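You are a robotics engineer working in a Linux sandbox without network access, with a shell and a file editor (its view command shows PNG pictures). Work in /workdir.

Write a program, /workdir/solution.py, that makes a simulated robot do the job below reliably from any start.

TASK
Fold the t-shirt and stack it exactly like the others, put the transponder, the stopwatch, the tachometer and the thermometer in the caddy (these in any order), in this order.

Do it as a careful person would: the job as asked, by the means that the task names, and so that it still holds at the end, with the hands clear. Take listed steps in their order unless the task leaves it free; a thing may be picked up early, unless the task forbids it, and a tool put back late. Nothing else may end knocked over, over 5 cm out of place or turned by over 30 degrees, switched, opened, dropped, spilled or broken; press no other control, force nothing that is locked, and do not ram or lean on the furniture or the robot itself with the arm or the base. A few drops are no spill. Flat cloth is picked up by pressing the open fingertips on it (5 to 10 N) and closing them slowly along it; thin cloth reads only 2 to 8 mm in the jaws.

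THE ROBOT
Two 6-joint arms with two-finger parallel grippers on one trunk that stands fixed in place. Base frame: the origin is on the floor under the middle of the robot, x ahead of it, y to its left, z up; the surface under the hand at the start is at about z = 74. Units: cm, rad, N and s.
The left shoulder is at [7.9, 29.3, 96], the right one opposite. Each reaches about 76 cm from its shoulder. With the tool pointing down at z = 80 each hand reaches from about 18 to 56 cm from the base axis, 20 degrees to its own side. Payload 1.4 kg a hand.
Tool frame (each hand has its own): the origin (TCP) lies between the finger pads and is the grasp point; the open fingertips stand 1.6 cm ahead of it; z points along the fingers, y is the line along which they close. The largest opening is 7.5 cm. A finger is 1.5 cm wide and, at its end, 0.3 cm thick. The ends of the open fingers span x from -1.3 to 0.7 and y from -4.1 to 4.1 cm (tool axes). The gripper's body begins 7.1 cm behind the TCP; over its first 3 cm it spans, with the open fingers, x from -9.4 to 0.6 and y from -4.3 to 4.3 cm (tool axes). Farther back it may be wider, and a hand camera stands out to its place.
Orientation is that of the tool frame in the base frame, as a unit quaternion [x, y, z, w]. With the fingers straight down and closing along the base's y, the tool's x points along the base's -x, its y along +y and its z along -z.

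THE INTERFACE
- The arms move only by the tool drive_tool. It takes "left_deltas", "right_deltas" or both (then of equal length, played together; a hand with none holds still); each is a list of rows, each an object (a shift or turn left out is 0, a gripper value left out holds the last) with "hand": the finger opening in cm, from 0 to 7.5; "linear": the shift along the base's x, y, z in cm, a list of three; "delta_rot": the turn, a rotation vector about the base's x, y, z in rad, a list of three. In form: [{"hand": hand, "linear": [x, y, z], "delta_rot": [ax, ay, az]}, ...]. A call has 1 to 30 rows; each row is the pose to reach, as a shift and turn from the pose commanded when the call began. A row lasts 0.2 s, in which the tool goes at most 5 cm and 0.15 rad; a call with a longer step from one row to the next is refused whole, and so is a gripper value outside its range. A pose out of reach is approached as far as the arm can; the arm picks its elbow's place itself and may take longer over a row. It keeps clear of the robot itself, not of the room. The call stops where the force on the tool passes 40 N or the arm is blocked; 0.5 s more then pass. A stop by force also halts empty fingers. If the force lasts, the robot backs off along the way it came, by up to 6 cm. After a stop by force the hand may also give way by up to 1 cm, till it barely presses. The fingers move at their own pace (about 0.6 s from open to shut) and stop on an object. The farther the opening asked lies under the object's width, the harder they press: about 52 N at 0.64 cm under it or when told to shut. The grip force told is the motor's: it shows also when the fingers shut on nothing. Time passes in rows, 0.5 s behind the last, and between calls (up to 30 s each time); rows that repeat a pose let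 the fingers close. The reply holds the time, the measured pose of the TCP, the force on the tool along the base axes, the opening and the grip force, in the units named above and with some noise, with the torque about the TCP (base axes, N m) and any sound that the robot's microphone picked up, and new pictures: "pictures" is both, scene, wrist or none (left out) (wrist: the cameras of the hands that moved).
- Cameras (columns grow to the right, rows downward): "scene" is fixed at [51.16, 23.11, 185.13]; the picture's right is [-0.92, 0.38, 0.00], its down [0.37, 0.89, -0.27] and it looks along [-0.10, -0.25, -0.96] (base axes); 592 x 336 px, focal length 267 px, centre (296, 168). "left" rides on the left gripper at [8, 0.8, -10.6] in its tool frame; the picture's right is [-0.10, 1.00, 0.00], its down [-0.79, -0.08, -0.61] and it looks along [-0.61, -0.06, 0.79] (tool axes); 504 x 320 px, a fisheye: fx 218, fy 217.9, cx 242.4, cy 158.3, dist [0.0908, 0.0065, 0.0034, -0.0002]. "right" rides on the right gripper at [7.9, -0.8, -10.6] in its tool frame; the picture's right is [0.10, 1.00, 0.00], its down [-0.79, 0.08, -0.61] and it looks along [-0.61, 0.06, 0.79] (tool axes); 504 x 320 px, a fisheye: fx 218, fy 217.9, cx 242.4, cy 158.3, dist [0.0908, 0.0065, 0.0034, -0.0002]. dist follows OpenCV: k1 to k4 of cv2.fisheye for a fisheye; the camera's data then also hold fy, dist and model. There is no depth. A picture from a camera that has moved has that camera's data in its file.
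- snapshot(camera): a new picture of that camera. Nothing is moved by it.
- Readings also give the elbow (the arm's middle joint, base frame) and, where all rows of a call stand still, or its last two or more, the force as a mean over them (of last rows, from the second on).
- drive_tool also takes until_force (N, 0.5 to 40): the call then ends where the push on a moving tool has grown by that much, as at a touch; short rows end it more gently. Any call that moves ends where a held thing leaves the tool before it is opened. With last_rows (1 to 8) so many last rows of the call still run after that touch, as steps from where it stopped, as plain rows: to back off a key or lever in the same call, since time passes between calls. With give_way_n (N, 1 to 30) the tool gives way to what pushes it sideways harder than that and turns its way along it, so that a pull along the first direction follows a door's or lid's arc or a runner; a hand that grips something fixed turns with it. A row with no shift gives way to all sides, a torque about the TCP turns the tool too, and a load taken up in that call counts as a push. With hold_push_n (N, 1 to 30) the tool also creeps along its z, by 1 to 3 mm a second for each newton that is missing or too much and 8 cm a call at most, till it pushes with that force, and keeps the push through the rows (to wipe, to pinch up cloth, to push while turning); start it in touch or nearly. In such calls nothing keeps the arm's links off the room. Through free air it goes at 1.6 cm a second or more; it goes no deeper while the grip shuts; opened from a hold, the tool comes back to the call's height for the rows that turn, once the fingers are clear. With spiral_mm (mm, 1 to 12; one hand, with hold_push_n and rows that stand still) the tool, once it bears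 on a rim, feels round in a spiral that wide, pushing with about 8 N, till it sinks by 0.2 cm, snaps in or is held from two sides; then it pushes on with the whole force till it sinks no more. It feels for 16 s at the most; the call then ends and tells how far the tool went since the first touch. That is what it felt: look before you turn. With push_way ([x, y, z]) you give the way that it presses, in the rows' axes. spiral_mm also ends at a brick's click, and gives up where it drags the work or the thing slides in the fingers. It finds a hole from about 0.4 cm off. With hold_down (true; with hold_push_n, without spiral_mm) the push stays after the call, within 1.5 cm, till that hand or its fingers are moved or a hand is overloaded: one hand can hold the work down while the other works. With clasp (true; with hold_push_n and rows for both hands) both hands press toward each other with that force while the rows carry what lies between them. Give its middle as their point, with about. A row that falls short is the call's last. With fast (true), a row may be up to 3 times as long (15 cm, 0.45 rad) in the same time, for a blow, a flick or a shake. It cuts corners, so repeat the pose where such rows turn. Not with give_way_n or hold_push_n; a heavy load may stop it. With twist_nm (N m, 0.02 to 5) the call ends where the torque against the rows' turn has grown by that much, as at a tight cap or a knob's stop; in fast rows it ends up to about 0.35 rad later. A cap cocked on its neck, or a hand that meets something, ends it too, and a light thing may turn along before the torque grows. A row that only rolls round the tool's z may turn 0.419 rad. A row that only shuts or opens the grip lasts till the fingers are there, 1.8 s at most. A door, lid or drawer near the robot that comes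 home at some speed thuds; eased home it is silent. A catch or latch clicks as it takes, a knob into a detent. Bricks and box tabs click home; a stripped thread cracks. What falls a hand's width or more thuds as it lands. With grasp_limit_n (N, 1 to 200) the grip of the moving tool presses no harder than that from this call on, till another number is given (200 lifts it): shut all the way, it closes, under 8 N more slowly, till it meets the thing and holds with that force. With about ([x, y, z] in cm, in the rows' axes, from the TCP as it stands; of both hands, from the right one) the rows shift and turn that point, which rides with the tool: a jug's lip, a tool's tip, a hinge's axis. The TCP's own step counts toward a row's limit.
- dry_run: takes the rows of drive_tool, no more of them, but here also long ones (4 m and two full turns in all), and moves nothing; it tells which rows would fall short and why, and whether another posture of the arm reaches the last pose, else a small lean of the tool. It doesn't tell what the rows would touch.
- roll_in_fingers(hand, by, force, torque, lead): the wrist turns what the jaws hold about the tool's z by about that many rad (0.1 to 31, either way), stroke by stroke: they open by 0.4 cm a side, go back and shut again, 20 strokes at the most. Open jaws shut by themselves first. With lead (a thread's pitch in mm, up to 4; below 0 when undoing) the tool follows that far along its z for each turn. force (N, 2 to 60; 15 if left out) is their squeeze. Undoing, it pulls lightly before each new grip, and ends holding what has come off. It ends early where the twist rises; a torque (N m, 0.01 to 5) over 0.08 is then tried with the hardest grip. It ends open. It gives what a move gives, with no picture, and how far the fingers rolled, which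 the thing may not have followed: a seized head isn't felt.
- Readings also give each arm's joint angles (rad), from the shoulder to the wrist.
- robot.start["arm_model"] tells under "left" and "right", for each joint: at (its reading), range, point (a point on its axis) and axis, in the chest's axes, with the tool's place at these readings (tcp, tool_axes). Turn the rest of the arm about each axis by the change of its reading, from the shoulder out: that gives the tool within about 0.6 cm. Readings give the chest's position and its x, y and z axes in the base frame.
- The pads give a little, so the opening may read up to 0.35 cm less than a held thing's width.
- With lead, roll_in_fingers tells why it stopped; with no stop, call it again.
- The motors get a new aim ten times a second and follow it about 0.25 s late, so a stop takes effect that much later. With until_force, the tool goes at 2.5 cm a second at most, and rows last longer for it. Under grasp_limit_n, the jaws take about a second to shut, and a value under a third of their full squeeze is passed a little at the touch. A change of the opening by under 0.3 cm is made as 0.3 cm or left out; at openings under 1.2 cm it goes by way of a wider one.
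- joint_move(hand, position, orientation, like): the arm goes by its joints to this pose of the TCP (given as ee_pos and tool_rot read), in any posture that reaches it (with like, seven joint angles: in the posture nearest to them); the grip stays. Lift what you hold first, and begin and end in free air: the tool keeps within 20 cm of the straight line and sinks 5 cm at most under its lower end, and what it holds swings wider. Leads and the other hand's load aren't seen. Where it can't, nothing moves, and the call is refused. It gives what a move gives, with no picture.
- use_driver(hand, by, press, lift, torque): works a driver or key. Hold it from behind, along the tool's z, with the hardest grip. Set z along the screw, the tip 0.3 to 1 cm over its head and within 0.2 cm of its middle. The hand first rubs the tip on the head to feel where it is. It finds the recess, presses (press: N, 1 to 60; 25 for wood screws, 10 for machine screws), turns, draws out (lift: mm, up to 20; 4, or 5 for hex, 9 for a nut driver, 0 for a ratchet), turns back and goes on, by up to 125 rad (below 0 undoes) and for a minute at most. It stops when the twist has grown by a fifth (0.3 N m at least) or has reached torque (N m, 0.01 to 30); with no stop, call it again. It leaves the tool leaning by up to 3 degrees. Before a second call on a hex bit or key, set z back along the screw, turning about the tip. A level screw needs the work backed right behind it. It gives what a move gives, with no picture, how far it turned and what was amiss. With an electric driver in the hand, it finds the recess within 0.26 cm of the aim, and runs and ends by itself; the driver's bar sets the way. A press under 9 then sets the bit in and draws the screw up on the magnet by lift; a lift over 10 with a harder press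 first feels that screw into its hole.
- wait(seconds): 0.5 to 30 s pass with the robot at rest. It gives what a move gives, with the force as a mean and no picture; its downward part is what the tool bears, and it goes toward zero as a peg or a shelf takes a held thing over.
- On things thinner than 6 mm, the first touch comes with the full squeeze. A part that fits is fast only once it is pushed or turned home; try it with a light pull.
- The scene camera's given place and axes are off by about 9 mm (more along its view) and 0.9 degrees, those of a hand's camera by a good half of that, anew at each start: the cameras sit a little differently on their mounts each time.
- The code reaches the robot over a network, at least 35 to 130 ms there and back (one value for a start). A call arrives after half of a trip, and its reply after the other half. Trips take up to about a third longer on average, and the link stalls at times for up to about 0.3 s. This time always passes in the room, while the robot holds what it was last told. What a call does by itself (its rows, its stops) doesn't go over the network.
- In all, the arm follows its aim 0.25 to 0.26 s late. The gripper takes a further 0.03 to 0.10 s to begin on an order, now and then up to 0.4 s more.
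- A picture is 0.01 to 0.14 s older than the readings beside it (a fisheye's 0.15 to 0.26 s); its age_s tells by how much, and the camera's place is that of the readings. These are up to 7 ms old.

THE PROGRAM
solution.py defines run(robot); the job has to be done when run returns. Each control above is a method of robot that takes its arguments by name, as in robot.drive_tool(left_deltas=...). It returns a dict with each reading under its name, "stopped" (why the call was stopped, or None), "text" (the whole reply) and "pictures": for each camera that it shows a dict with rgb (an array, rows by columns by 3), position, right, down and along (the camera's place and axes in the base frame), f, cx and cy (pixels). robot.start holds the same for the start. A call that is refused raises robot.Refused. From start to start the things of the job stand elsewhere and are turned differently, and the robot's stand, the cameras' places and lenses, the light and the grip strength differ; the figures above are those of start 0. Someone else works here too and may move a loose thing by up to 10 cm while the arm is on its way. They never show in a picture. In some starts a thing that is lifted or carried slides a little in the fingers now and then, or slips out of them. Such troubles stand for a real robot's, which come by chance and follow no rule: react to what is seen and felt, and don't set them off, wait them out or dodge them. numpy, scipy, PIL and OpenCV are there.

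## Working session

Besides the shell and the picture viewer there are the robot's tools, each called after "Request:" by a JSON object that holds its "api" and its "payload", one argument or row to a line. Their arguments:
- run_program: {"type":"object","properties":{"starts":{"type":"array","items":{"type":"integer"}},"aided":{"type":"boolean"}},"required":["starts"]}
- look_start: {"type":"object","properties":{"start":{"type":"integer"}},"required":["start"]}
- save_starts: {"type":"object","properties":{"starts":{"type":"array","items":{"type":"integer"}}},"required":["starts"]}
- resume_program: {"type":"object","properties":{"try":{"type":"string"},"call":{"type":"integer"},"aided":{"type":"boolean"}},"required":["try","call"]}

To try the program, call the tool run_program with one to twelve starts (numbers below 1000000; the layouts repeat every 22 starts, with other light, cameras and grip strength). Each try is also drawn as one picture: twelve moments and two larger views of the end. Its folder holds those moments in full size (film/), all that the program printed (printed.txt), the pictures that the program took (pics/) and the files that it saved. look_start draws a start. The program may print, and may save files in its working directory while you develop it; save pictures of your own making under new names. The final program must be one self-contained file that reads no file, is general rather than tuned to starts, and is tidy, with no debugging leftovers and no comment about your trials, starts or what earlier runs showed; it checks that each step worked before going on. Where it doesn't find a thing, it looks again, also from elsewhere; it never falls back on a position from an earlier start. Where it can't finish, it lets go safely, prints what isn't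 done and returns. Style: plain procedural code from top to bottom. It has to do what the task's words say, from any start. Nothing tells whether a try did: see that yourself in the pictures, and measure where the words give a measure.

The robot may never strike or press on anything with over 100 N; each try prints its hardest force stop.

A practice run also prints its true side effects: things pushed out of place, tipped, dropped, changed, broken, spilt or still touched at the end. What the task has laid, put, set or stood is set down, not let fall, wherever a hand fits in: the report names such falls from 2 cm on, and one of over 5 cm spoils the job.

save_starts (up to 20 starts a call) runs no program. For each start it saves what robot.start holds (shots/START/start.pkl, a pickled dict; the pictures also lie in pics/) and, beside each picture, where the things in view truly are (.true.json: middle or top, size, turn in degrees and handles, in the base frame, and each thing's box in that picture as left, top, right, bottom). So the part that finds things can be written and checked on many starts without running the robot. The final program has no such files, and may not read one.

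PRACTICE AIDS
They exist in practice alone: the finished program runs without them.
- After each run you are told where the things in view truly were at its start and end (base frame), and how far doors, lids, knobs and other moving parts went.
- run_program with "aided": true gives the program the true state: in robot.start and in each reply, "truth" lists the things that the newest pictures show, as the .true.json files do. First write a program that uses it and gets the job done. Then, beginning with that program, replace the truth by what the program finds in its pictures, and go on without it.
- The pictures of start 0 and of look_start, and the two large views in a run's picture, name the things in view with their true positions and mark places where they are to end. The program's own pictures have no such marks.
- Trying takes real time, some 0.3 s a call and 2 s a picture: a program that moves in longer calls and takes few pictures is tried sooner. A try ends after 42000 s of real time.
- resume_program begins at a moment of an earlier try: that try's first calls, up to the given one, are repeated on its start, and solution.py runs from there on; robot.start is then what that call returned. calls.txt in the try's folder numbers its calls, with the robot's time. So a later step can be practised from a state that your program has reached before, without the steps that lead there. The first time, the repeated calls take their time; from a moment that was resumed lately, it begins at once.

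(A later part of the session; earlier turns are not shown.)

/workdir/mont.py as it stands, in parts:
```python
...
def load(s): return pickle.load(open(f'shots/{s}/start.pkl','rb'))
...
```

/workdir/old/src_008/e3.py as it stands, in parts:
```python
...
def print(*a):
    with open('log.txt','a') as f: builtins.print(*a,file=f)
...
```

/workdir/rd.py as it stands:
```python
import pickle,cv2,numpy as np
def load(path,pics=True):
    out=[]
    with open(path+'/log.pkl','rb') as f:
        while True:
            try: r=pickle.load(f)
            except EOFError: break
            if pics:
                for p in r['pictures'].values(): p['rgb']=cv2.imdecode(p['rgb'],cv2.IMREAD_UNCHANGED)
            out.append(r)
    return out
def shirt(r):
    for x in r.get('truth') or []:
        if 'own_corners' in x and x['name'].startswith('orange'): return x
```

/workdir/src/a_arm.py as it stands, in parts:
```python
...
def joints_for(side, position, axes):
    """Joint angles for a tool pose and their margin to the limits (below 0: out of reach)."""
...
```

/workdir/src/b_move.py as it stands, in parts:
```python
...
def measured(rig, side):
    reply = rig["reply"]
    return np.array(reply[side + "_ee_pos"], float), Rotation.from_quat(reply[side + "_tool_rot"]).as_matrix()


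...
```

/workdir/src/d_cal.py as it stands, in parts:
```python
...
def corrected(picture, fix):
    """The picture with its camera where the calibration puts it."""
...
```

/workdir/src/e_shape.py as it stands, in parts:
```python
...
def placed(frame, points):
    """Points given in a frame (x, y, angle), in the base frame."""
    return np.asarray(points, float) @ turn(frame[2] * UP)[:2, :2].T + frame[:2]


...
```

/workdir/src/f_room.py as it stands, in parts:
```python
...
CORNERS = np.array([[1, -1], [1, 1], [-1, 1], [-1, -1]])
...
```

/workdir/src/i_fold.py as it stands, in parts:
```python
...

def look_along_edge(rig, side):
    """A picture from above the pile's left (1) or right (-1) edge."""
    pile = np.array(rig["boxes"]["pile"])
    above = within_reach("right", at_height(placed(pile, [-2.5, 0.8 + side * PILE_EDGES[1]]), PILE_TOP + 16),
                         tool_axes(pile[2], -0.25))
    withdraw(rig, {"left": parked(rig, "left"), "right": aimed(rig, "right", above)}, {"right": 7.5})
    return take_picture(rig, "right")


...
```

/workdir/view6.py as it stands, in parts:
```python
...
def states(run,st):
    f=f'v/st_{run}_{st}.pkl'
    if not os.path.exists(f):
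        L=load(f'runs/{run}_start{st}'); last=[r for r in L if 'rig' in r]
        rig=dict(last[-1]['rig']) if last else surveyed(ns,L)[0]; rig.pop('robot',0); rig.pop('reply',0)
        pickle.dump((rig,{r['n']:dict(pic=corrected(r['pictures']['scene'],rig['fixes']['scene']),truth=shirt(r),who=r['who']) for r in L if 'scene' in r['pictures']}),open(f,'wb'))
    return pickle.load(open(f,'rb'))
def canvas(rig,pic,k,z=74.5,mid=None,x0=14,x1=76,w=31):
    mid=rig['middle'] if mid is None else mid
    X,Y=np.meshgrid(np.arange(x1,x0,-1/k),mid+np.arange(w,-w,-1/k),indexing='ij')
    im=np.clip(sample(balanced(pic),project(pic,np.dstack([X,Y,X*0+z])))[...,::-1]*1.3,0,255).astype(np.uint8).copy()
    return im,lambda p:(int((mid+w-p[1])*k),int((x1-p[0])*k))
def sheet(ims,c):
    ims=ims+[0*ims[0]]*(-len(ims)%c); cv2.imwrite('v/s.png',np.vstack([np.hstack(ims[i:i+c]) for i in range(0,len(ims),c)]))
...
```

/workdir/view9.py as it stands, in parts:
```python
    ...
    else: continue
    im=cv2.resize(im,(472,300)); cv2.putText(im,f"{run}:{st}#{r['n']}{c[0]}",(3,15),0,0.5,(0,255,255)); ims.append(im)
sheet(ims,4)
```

View /workdir/v/s.png

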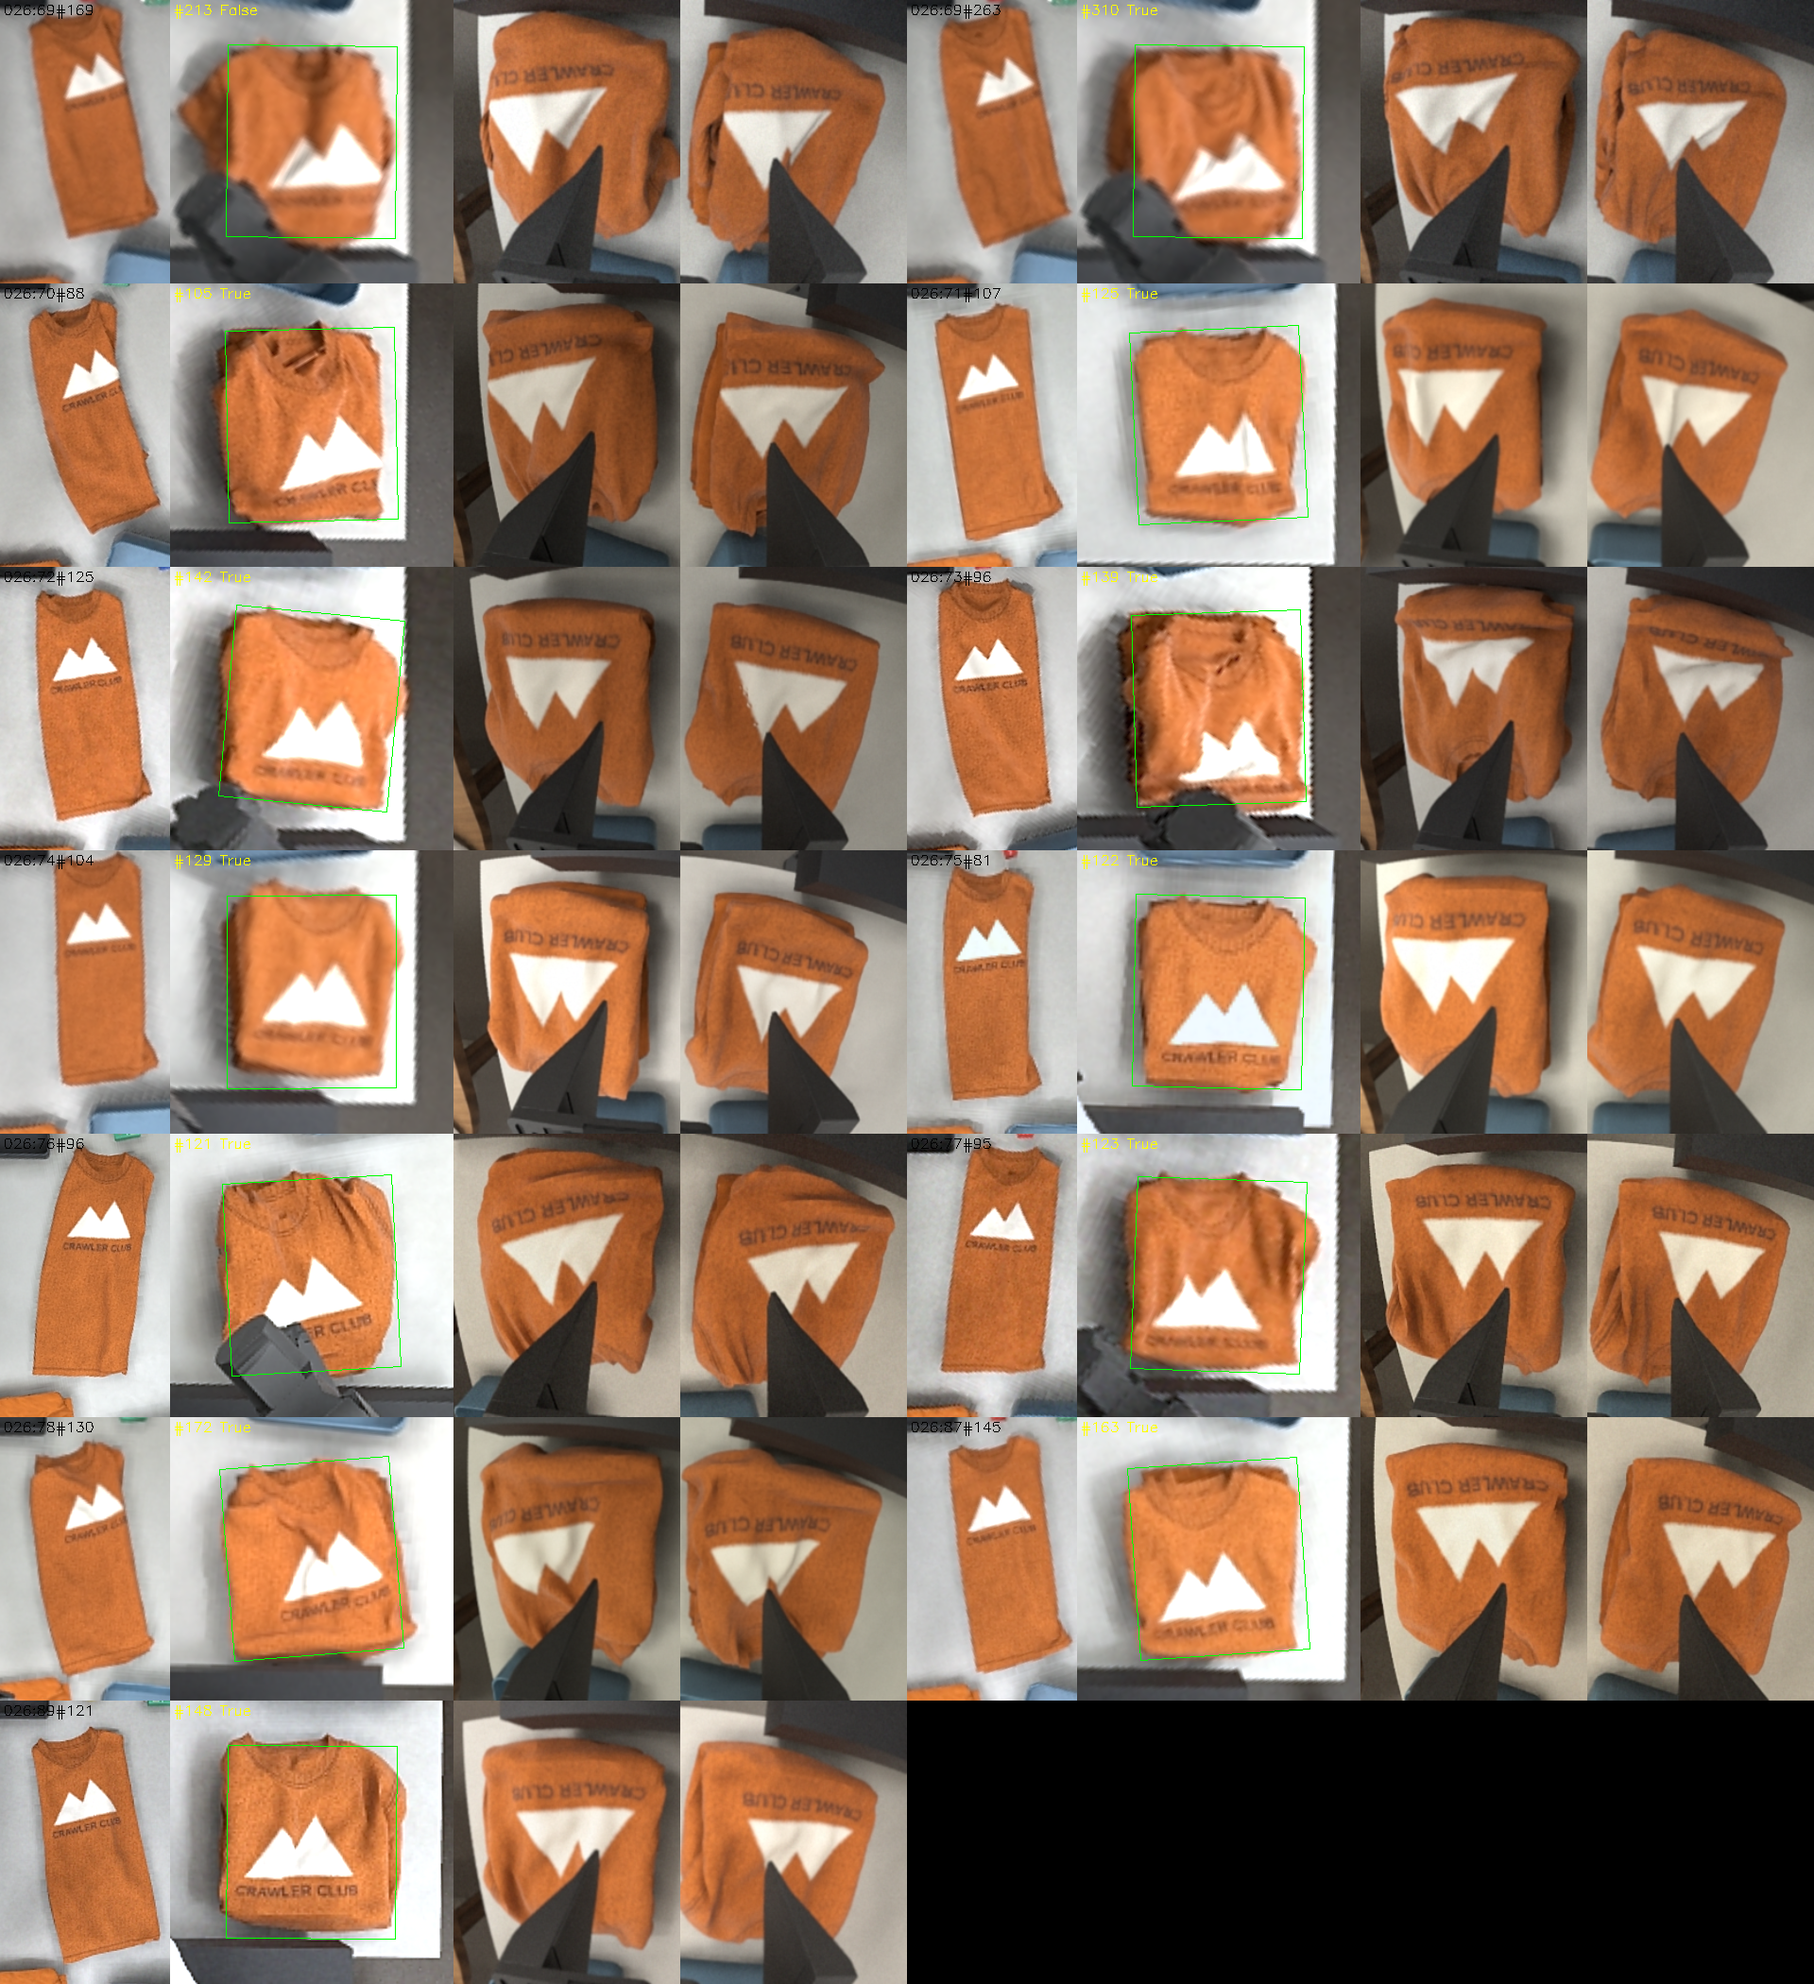

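```bash
cd /workdir; export OMP_NUM_THREADS=1; python - <<'E'
import pickle
out=pickle.load(open('v/y6.pkl','rb'))
print(*[f'{k:>6}' if k!='id' else ' '*11 for k in out[0]])
for row in out: print(*[f'{v:6.1f}' if k!='id' else f'{v:11}' for k,v in row.items()])
E
cat view6.py; for s in 69 70 71 72 73 74 75 76 77 78 87 89; do echo $s $(grep -E "^RELAY|^STRIP|^END" runs/026_start$s/log.txt | awk '{print $1=="RELAY"?$2:$1"-"$2}'); done
```

```text
             flatP  flatA  flatN stripP stripA stripN    wid    ban     dv     vm     dz     hy     dx   span     py     px     pA   neck     jl     jr    cre
025:57#116    -8.8    7.7   -9.7   -1.1    9.6   -0.7   18.5    0.6   -1.1   23.5   -0.5   -0.1   -0.1    0.4    2.2   -2.7   12.9    4.2    0.3    0.6    1.4
025:58#160    -6.4   12.1   -7.6    0.1    8.8    0.1   20.1    0.5   -1.3   23.3   -0.6   -0.2   -0.2   -0.5    0.5   -2.8   -3.3    0.4    4.9    0.8    1.9
025:58#256    -6.6   10.1   -7.7    0.2   10.6   -0.0   20.1    0.2   -1.4   23.4   -0.5   -0.3    0.1    0.3    0.9   -2.8    0.7    1.1    1.1    1.8    1.4
025:59#162    -7.8    6.7   -7.3   -0.7    8.7    0.6   18.5    1.1   -0.8   23.4   -0.4   -0.3   -0.1    0.1   -0.6   -3.8    4.6    1.8   -0.2    0.1    2.0
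025:60#159    -4.3    6.2   -7.8    1.5    8.0    0.8   18.2    1.0   -1.3   23.5   -0.4   -0.4    0.2    0.1   -1.6   -2.5   12.3    2.5    1.4    0.5    2.5
025:61#140    -6.6    3.9   -7.7    0.1    5.5    0.5   18.2    0.4   -1.2   23.2   -0.6    0.1   -0.5   -1.1   -0.2   -2.4    3.3    1.4   -0.2    0.3    1.5
025:62#148    -6.0    2.6   -6.9    0.1    9.0   -0.0   18.8    0.4   -1.1   23.5    0.5   -0.4   -0.1    0.2    nan    nan    nan    0.4   -0.5    0.4    2.8
025:63#231    -6.8    2.8   -7.1    1.1    3.2    0.6   20.4    0.5   -1.1   23.3    0.1   -0.5    0.1   -0.3   -1.3   -2.8   -1.0   -1.7    0.4    1.9    2.0
025:64#174    -5.8    3.9   -7.4    1.8   11.8    1.0   17.6    0.8   -0.9   23.4   -0.9   -0.4    0.2   -0.7   -1.4   -0.8    5.2    1.4   -0.7    1.2    1.6
025:65#243    -6.7    9.2   -7.8    2.0   18.2    0.3   18.9    1.3   -1.1   23.3   -0.3    0.0    0.0   -1.9   -2.3   -4.6   13.4    1.4    2.0    0.0    3.3
025:66#145    -5.0    4.0   -8.4   -0.4    9.3   -1.1   19.9    0.4   -1.1   23.3   -0.2   -0.2   -0.1   -0.0    0.5   -3.3    7.9    1.2    1.3    0.9    1.9
025:67#144    -5.7    2.9   -6.9    0.1    5.9   -0.0   18.2    0.8   -0.9   23.3   -0.7   -0.2   -0.1    0.4    nan    nan    nan    2.1    0.5    1.4    1.4
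025:67#208    -5.4    1.4   -7.3    0.7    3.2    0.7   18.3    0.6   -1.1   23.4   -0.5   -0.2   -0.3   -0.1    nan    nan    nan    1.2    0.5    0.8    2.3
025:67#290    -5.6    1.7   -7.7    0.6    5.4    0.8   17.5    0.9   -1.3   23.1    0.1   -0.3   -0.3    0.4    nan    nan    nan    0.0    0.2    0.8    2.8
025:67#385    -7.5    7.4   -7.6   -0.6    2.4    0.2   18.5    1.3   -1.0   23.4    0.2   -0.3    0.2    0.1    nan    nan    nan   -0.4    0.2    1.3    2.3
025:67#494    -7.4    4.8   -7.4    0.1    6.9   -0.2   19.3    0.4   -1.0   23.3   -0.8   -0.3   -0.3   -0.2    nan    nan    nan    2.2    1.0    3.0    1.4
025:68#137    -7.8    5.0   -7.7    0.4    4.2    0.5   20.2    1.0   -0.9   23.6   -0.3   -0.3   -0.1    0.1   -0.0   -2.0    8.2    0.4    1.0    0.5    1.4
026:69#213    -6.6    4.9   -7.5    2.3   12.5    0.8   18.8    0.7   -1.5   23.3    0.4   -0.5    0.1   -0.3   -1.1   -3.8   10.3    nan    4.5    0.6    4.0
026:69#310    -5.2    8.3   -7.8    2.4   17.2    0.1   19.9    0.4   -0.4   24.0   -0.3   -0.2   -0.1    0.3   -1.1   -3.8   10.3    3.7    1.9    2.4    1.7
026:70#105    -3.2   -0.2   -6.8    2.1   20.2    1.3   17.7    1.6   -0.5   23.8   -1.2    0.0    0.1    0.2    nan    nan    nan    3.3    1.3    0.2    2.7
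026:71#125    -6.8    8.7   -8.0   -0.2   12.6   -0.7   18.4    0.8   -0.6   23.3    0.3   -0.4   -0.5   -0.4   -0.9   -3.4    8.6   -1.5   -0.8    0.6    1.5
026:72#142    -3.8   -0.1   -7.4    0.2    7.7   -0.5   20.2    0.5   -1.4   23.6   -0.1   -0.6    0.1   -0.2   -1.1   -3.5    7.0    0.6    0.7    1.3    1.4
026:73#139    -6.6    1.1   -7.3   -0.2    4.5    0.0   20.4    0.6   -1.3   23.5   -0.6   -0.3    0.2    0.6   -1.1   -6.1    9.3    1.4    2.1    0.2    2.2
026:74#129    -8.0    4.5   -8.0   -0.2    6.5   -0.6   17.9    0.6   -1.4   23.3   -0.3   -0.3   -0.1    0.5   -0.6   -1.1    2.6   -1.4   -0.1    2.1    1.0
026:75#122    -6.5    1.6   -7.8    0.3    9.4    0.4   17.5    1.2   -1.2   23.5   -0.2   -0.5    0.0    0.0   -1.1   -3.7    2.6   -0.3   -0.2    2.0    1.4
026:76#121    -6.7    5.6   -8.0    0.5   15.0    0.2   20.1    0.6   -0.3   23.2   -0.1   -0.4    0.3    0.9    1.0   -2.7   19.0    6.3    2.1    0.2    2.1
026:77#123    -6.9    4.3   -7.5   -0.4    8.2   -0.6   20.2    0.2   -1.0   23.4   -0.2   -0.3   -0.5    0.4    1.4   -3.7    1.1    1.7    1.6    1.5    2.7
026:78#172    -3.4    6.1   -7.5    2.8   13.9   -0.5   19.9    1.0   -1.2   23.4   -0.4   -0.5   -0.1    0.8   -2.4   -1.5   11.8    4.0    0.8    1.9    2.1
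026:87#163    -6.1    2.1   -7.7   -0.2   11.6   -0.4   19.0    0.7   -0.9   23.6   -0.3    0.4   -0.3   -1.8    1.2   -4.1    8.9    2.9    1.1    0.3    1.2
026:89#148    -6.6    6.3   -8.0   -0.4   12.6   -1.7   20.5    0.2   -1.0   23.3   -0.4   -0.3   -0.1    0.5    1.6   -1.4    7.8    2.6    2.0    2.0    1.6
# view6.py run cols scale start:n,n ... calibrated plan views with the pinches that followed
from replay import *
import re,os
ns=program(); globals().update({k:v for k,v in ns.items() if not k.startswith('__')})
def states(run,st):
    f=f'v/st_{run}_{st}.pkl'
    if not os.path.exists(f):
        L=load(f'runs/{run}_start{st}'); last=[r for r in L if 'rig' in r]
        rig=dict(last[-1]['rig']) if last else surveyed(ns,L)[0]; rig.pop('robot',0); rig.pop('reply',0)
        pickle.dump((rig,{r['n']:dict(pic=corrected(r['pictures']['scene'],rig['fixes']['scene']),truth=shirt(r),who=r['who']) for r in L if 'scene' in r['pictures']}),open(f,'wb'))
    return pickle.load(open(f,'rb'))
def canvas(rig,pic,k,z=74.5,mid=None,x0=14,x1=76,w=31):
    mid=rig['middle'] if mid is None else mid
    X,Y=np.meshgrid(np.arange(x1,x0,-1/k),mid+np.arange(w,-w,-1/k),indexing='ij')
    im=np.clip(sample(balanced(pic),project(pic,np.dstack([X,Y,X*0+z])))[...,::-1]*1.3,0,255).astype(np.uint8).copy()
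    return im,lambda p:(int((mid+w-p[1])*k),int((x1-p[0])*k))
def sheet(ims,c):
    ims=ims+[0*ims[0]]*(-len(ims)%c); cv2.imwrite('v/s.png',np.vstack([np.hstack(ims[i:i+c]) for i in range(0,len(ims),c)]))
if __name__=='__main__':
  run=sys.argv[1]; ims=[]
  for a in sys.argv[4:]:
    st,b=a.split(':'); rig,S=states(run,int(st)); txt=open(f'runs/{run}_start{st}/log.txt').read()
    for n in (map(int,b.split(',')) if b else [n for n in S if 'look_at_shirt' in S[n]['who']][1:]):
        im,to=canvas(rig,S[n]['pic'],float(sys.argv[3])); t=S[n]['truth']
        if t:
            for c,p in zip('ABCDN',t['own_corners']+[t['neck']]): cv2.circle(im,to(p),2,(255,255,0),-1); cv2.putText(im,c,to(p),0,0.45,(255,255,0))
        m=re.search(r'^PINCH.*',txt[txt.index(f'#{n} '):],re.M)
        for p in re.findall(r'array\(\[ *([-\d.]+) *, *([-\d.]+) *\]\), ([-\d.]+)',m.group(0)) if m else []:
            p=np.array(p,float); cv2.circle(im,to(p),3,(0,255,0),-1); cv2.line(im,to(p),to(p-4.8*level(p[2])),(0,255,0))
        cv2.putText(im,f"{st}#{n}",(3,15),0,0.5,(0,0,0)); ims.append(im)
  sheet(ims,int(sys.argv[2]))
69 guess side side fold STRIP-False side guess side top side fold STRIP-True END-False guess hem side side fold STRIP-True END-True
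70 side side fold STRIP-True END-True
71 top guess side fold STRIP-True END-True
72 guess side side side fold STRIP-True END-True
73 guess side fold STRIP-True END-True
74 top hem side fold STRIP-True END-True
75 top side side fold STRIP-True END-True
76 guess side fold STRIP-True END-True
77 top side fold STRIP-True END-True
78 top hem side side side fold STRIP-True END-True
87 guess guess top hem side fold STRIP-True END-True
89 guess top side top side fold STRIP-True END-True
```

```bash
cd /workdir; cat > a2.py <<'E'
# wrist views during square_up, as plan views
from view6 import *
ims=[]
for a in sys.argv[2:]:
    run=sys.argv[1]; st=int(a); d=f'runs/{run}_start{st}'; rig,S=states(run,st); P=np.array(rig['boxes']['pile']); L=load(d)
    row=[]
    for i,r in enumerate(L):
        if 'look_along_edge' in r['who'] and 'right' in r['pictures']:
            tool=measured(dict(reply=L[i-1]),'right'); pic=corrected(dict(r['pictures']['right'],side='right',tool=tool,joints=joints_for('right',*tool)[0]),rig['fixes']['right'])
            im,to=canvas(rig,pic,300/36,80.3,P[1],P[0]-18,P[0]+18,18); im=im[:300,:300].copy(); cv2.polylines(im,[np.array([to(q) for q in placed(P,CORNERS*[12.2,10.75])])],True,(0,255,0))
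            cv2.putText(im,f"{st}#{r['n']}",(3,15),0,0.5,(0,255,255)); row.append(im)
    row=row[-6:]; ims+=row+[0*row[0]]*(6-len(row))
sheet(ims,6)
E
export OMP_NUM_THREADS=1; python a2.py 026 73 75 76 77 78 89; for s in 73 75 76 77 78 89; do echo $s $(grep BULGE runs/026_start$s/log.txt); done
```

```text
73 BULGE [0, 1] [2.1 2.6] BULGE [0, -1] [0.2 1.7] BULGE [0, 1] [1.6 2.2] BULGE [0, -1] [0.4 1.5] BULGE [0, 1] [1.6 2.2] BULGE [0, -1] [0.4 1.5] BULGE [0, 1] [1.5 2.2] BULGE [0, -1] [0.4 1.5] BULGE [1, 0] [ 0. 11.9]
75 BULGE [0, 1] [-0.2 2.9] BULGE [0, -1] [2. 5.4] BULGE [0, 1] [-0.2 2.8] BULGE [0, -1] [1.7 5.4] BULGE [0, 1] [-0.2 2.9] BULGE [0, -1] [1.7 5.4] BULGE [0, 1] [-0.2 2.8] BULGE [0, -1] [1.7 5.3] BULGE [1, 0] [-0.5 11.3]
76 BULGE [0, 1] [2.1 0.2] BULGE [0, -1] [0.2 1.5] BULGE [0, 1] [ 0.8 -2.9] BULGE [0, -1] [0.2 1.4] BULGE [1, 0] [ 0.7 12.7]
77 BULGE [0, 1] [ 1.6 -1.3] BULGE [0, -1] [1.5 4.1] BULGE [0, 1] [1. 0.7] BULGE [0, -1] [1.1 4.7] BULGE [1, 0] [ 0.4 12.2]
78 BULGE [0, 1] [ 0.8 -1.3] BULGE [0, -1] [ 1.9 -6.4] BULGE [0, 1] [ 0.8 -1.9] BULGE [0, -1] [ 2. -8.4] BULGE [0, 1] [ 0.8 -2.1] BULGE [0, -1] [ 2. -9.7] BULGE [0, 1] [ 0.8 -1.8] BULGE [0, -1] [ 1.7 -8.6] BULGE [1, 0] [ 0. 12.]
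89 BULGE [0, 1] [2. 5.1] BULGE [0, -1] [2. 1.8] BULGE [0, 1] [ 1.4 -4.5] BULGE [0, -1] [ 1.3 -0.1] BULGE [1, 0] [ 1.2 13. ]
```

View /workdir/v/s.png

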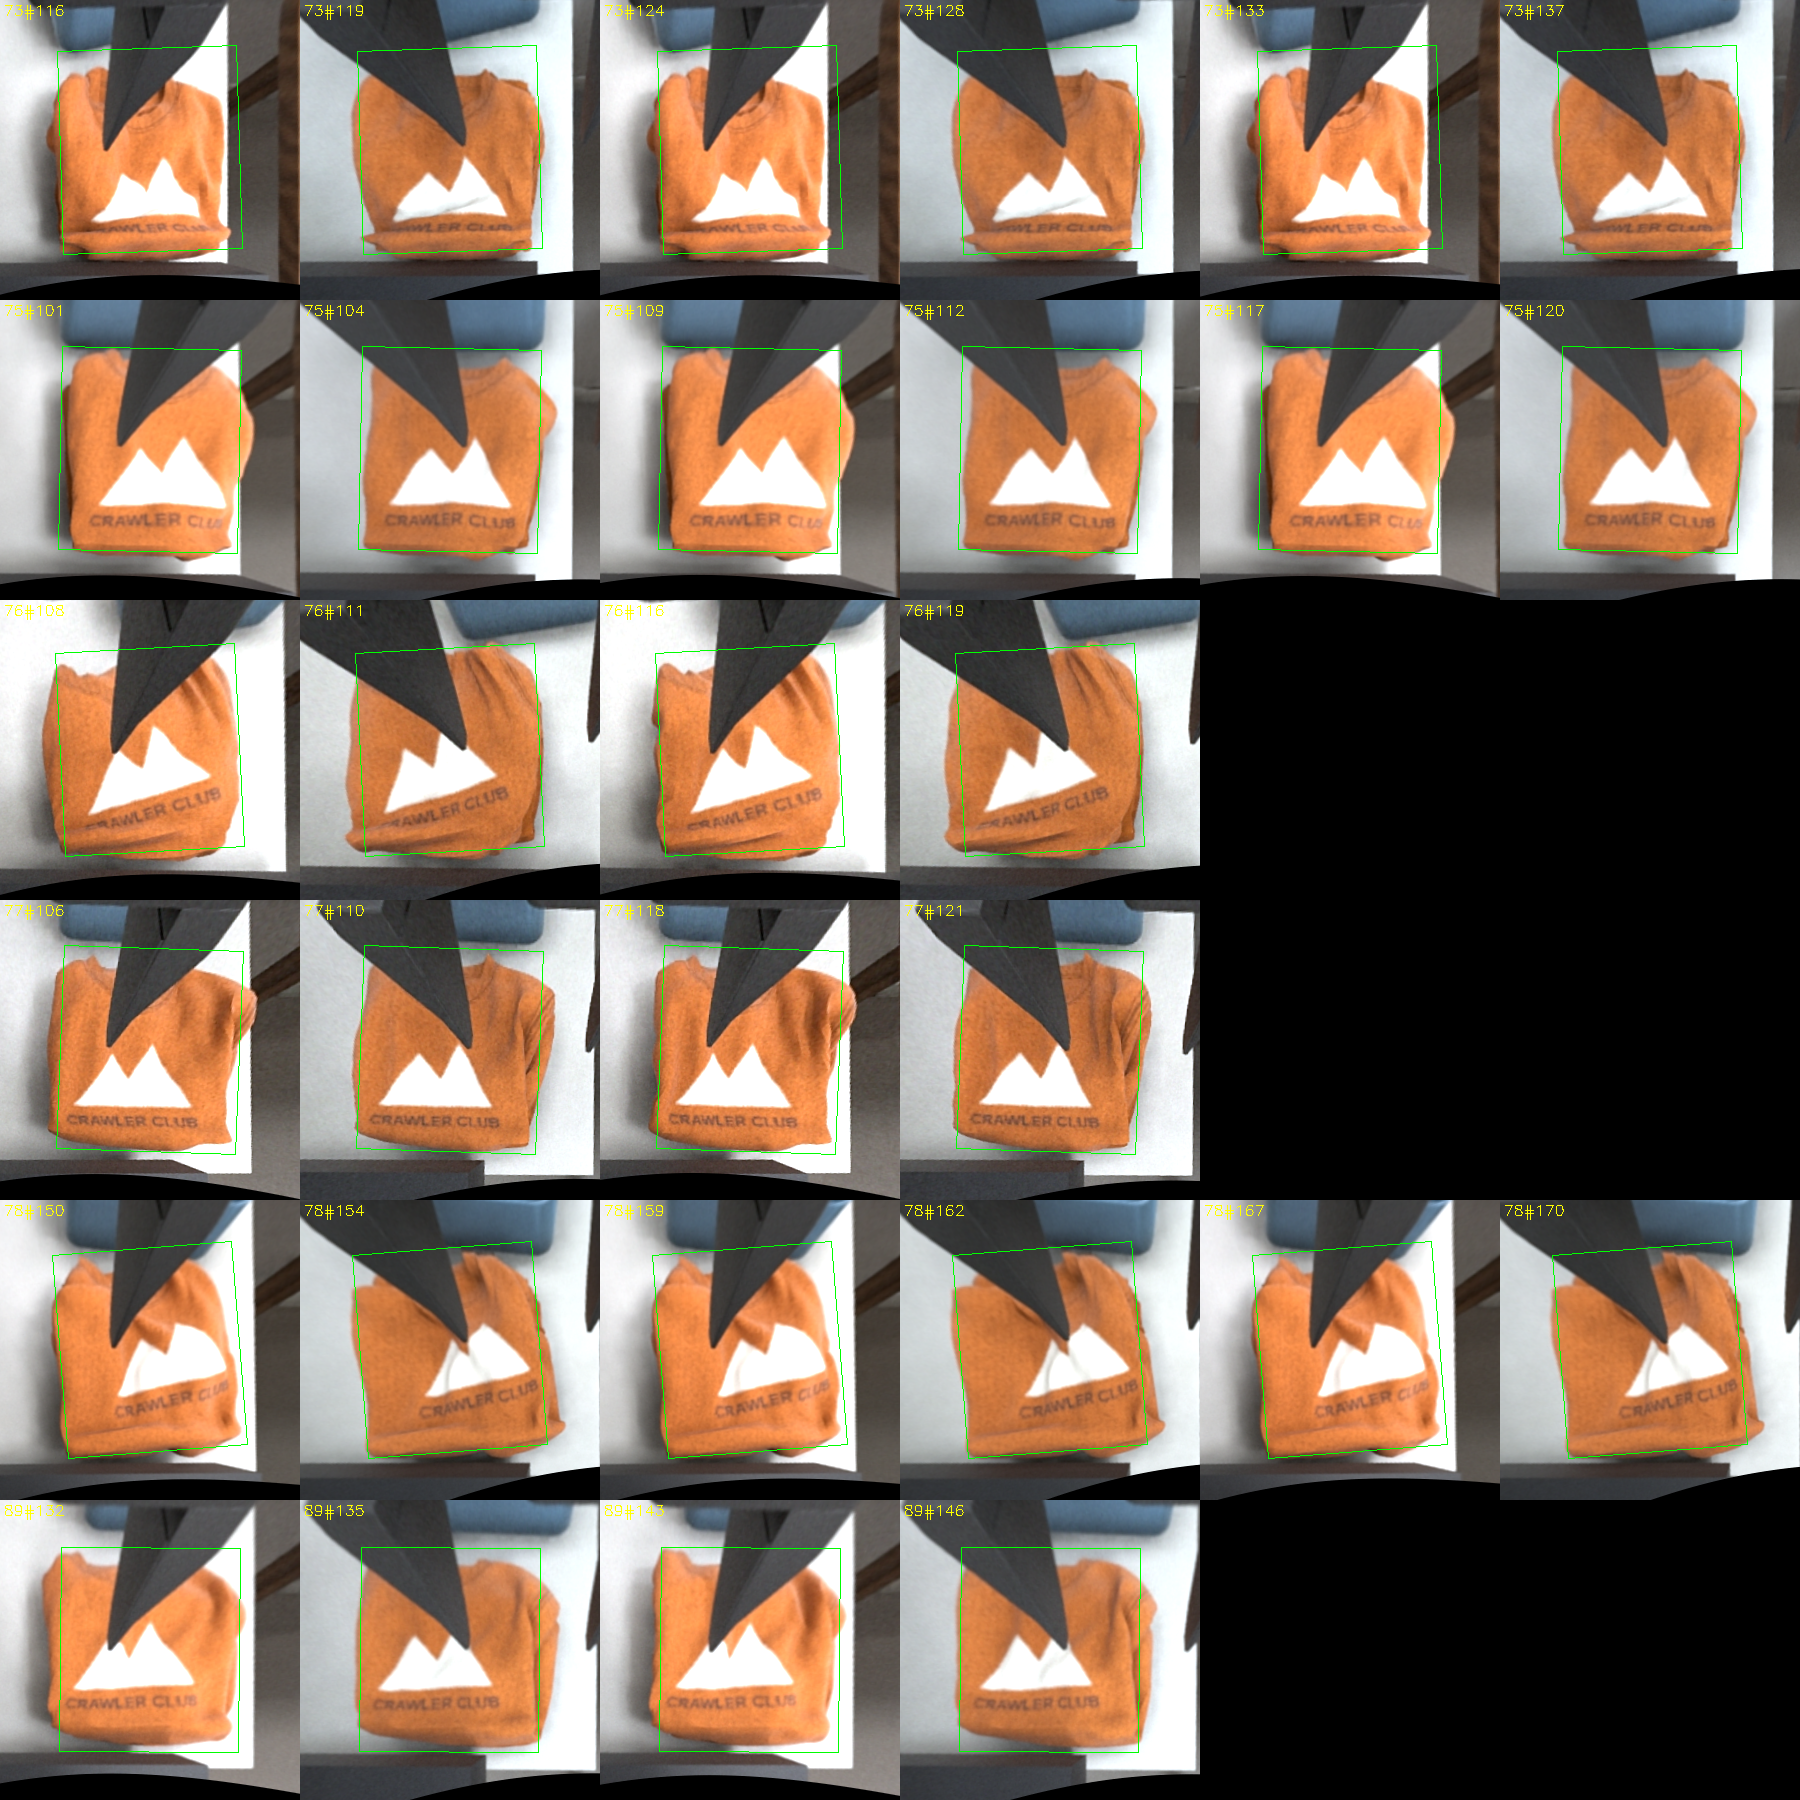

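```bash
cd /workdir; python - <<'E'
from rd import load
L=load('runs/025_start61',False)
r=[r for r in L if r.get('truth') and 'scene' in r['pictures']][-1]
for x in r['truth']:
    if 'shirt' in x['name'] or 'pile' in x['name'] or 'stack' in x['name']: print(x)
E
grep -h "^END" runs/025_start*/log.txt | cut -c1-200
```

```text
{'name': 'orange club t-shirt', 'centre': [34.0, -36.6, 79.9], 'corners': [[46.9, -27.6, 79.1], [24.4, -27.4, 79.3], [23.1, -45.6, 79.7], [45.7, -45.6, 80.0]], 'top_z': 82.9, 'own_corners': [[43.3, -32.9, 79.2], [42.6, -42.9, 78.7], [41.5, -34.8, 79.9], [36.7, -38.0, 79.5]], 'lies_open': 0.27, 'neck': [46.6, -34.9, 77.7]}
{'name': 'folded club t-shirt', 'centre': [34.5, -37.6, 77.1], 'size': [21.5, 24.4, 2.1], 'yaw': -84.0, 'tilt': 0, 'foot_top_z': [76.1, 78.1]}
{'name': 'folded club t-shirt', 'centre': [34.9, -37.8, 75.0], 'size': [21.5, 24.4, 2.1], 'yaw': -87.0, 'tilt': 0, 'foot_top_z': [73.8, 76.2]}
END True A[ 40.8 -32.8  78.9] B[ 39.9 -47.1  78.8] C[ 36.9 -37.1  81.1] D[ 33.  -38.9  78.7] N[ 41.2 -35.4  79.2] top 82.6 open 0.25 [[42.9, -30.8, 80.3], [19.1, -30.2, 80.4], [20.6, -48.4, 80.3], [37
END False A[ 38.1 -32.8  78.3] B[ 40.4 -48.8  78.4] C[ 35.8 -43.2  79.7] D[ 40.1 -31.7  75.5] N[ 43.5 -42.2  76.9] top 81.9 open 0.32 [[39.1, -53.8, 78.2], [37.8, -25.6, 74.1], [21.2, -31.3, 78.0], [1
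END True A[ 42.3 -36.8  79. ] B[ 39.9 -51.2  78.5] C[ 35.8 -44.4  79.3] D[ 34.6 -42.5  78.6] N[ 42.5 -41.5  78.2] top 82.6 open 0.29 [[41.2, -30.8, 79.0], [21.2, -30.8, 80.1], [20.2, -52.3, 81.6], [38
END True A[ 38.3 -34.3  78.7] B[ 35.5 -40.3  78.4] C[ 34.7 -35.7  80.2] D[ 31.2 -39.4  79.7] N[ 43.4 -35.8  77.9] top 83.3 open 0.26 [[38.9, -46.7, 79.9], [42.0, -29.3, 79.3], [18.9, -28.3, 79.1], [20
END True A[ 36.6 -25.5  79. ] B[ 32.5 -29.3  78.7] C[ 35.3 -27.6  78.7] D[ 32.1 -27.2  78.9] N[ 43.  -26.7  76.4] top 83.2 open 0.28 [[40.4, -37.7, 78.7], [39.3, -20.4, 80.0], [18.1, -20.4, 80.2], [17
END True A[ 43.3 -32.9  79.2] B[ 42.6 -42.9  78.7] C[ 41.5 -34.8  79.9] D[ 36.7 -38.   79.5] N[ 46.6 -34.9  77.7] top 82.9 open 0.27 [[46.9, -27.6, 79.1], [24.4, -27.4, 79.3], [23.1, -45.6, 79.7], [45
END True A[ 37.5 -22.8  79. ] B[ 36.1 -33.3  78.3] C[ 34.1 -25.2  79.4] D[ 30.8 -29.6  78.6] N[ 39.7 -26.6  78.3] top 83.3 open 0.26 [[38.9, -37.4, 79.3], [41.0, -19.7, 79.8], [17.7, -19.2, 80.1], [20
END True A[ 38.1 -27.6  79.4] B[ 36.9 -40.9  78.3] C[ 37.1 -34.5  78.7] D[ 35.9 -30.4  79.7] N[ 41.6 -34.3  78.3] top 82.0 open 0.29 [[41.1, -23.9, 79.2], [19.9, -21.7, 79.8], [19.1, -42.8, 80.7], [39
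END True A[ 37.3 -35.5  80.8] B[ 36.3 -51.   79.2] C[ 34.9 -41.6  80.1] D[ 35.1 -37.9  79.8] N[ 41.  -41.2  78.1] top 82.9 open 0.27 [[43.0, -35.3, 81.1], [19.9, -32.9, 81.3], [18.5, -50.8, 80.7], [39
END True A[ 40.2 -31.4  80.1] B[ 40.5 -43.8  78.4] C[ 35.2 -37.7  79.2] D[ 33.  -34.7  80.2] N[ 40.5 -38.2  78.3] top 82.9 open 0.27 [[40.5, -49.4, 80.2], [40.2, -31.4, 80.1], [18.2, -32.4, 79.1], [19
END True A[ 40.3 -23.9  78.3] B[ 40.2 -37.6  78.9] C[ 36.5 -32.1  80.2] D[ 32.8 -33.9  79. ] N[ 41.3 -30.4  78.6] top 82.3 open 0.28 [[40.4, -42.9, 79.5], [39.8, -21.3, 79.4], [19.1, -23.5, 80.0], [20
END False A[ 38.6 -33.9  78.5] B[ 35.6 -47.9  78.3] C[ 35.4 -39.4  79.1] D[ 31.6 -38.9  78.7] N[ 41.8 -37.2  76.9] top 82.8 open 0.28 [[38.3, -48.5, 79.8], [41.5, -29.8, 78.6], [18.7, -28.6, 80.2], [1
END False A[ 37.9 -32.2  78.9] B[ 37.2 -46.2  78.3] C[ 35.7 -37.1  78.9] D[ 33.  -39.9  78.7] N[ 40.6 -38.1  78.2] top 83.2 open 0.27 [[38.0, -49.6, 80.2], [41.1, -28.3, 78.9], [19.3, -28.6, 80.7], [1
END False A[ 38.7 -32.2  79.8] B[ 35.4 -49.2  79.1] C[ 35.5 -34.7  81. ] D[ 33.5 -42.   78.6] N[ 39.7 -39.3  78.5] top 83.0 open 0.25 [[39.6, -48.1, 78.9], [40.5, -29.3, 78.3], [19.3, -28.8, 80.3], [1
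END False A[ 39.4 -35.3  79.5] B[ 36.7 -50.   79.5] C[ 35.1 -38.3  79.2] D[ 32.9 -42.1  79. ] N[ 40.8 -39.7  78.5] top 83.1 open 0.26 [[41.6, -30.7, 78.8], [19.8, -28.7, 79.2], [18.5, -46.0, 79.6], [3
END False A[ 40.2 -34.4  79.2] B[ 37.2 -48.4  78.3] C[ 38.2 -45.5  78.5] D[ 33.1 -38.6  78.7] N[ 40.5 -37.1  78.8] top 81.8 open 0.3 [[38.7, -51.1, 79.2], [40.9, -28.6, 79.2], [19.3, -27.9, 80.2], [18
END True A[ 40.9 -32.5  78.8] B[ 38.4 -44.2  78.9] C[ 33.9 -37.   79.5] D[ 33.1 -37.3  78.7] N[ 40.9 -37.6  78.5] top 82.1 open 0.28 [[39.3, -26.6, 77.5], [20.0, -26.2, 80.4], [18.6, -46.7, 80.7], [39
```

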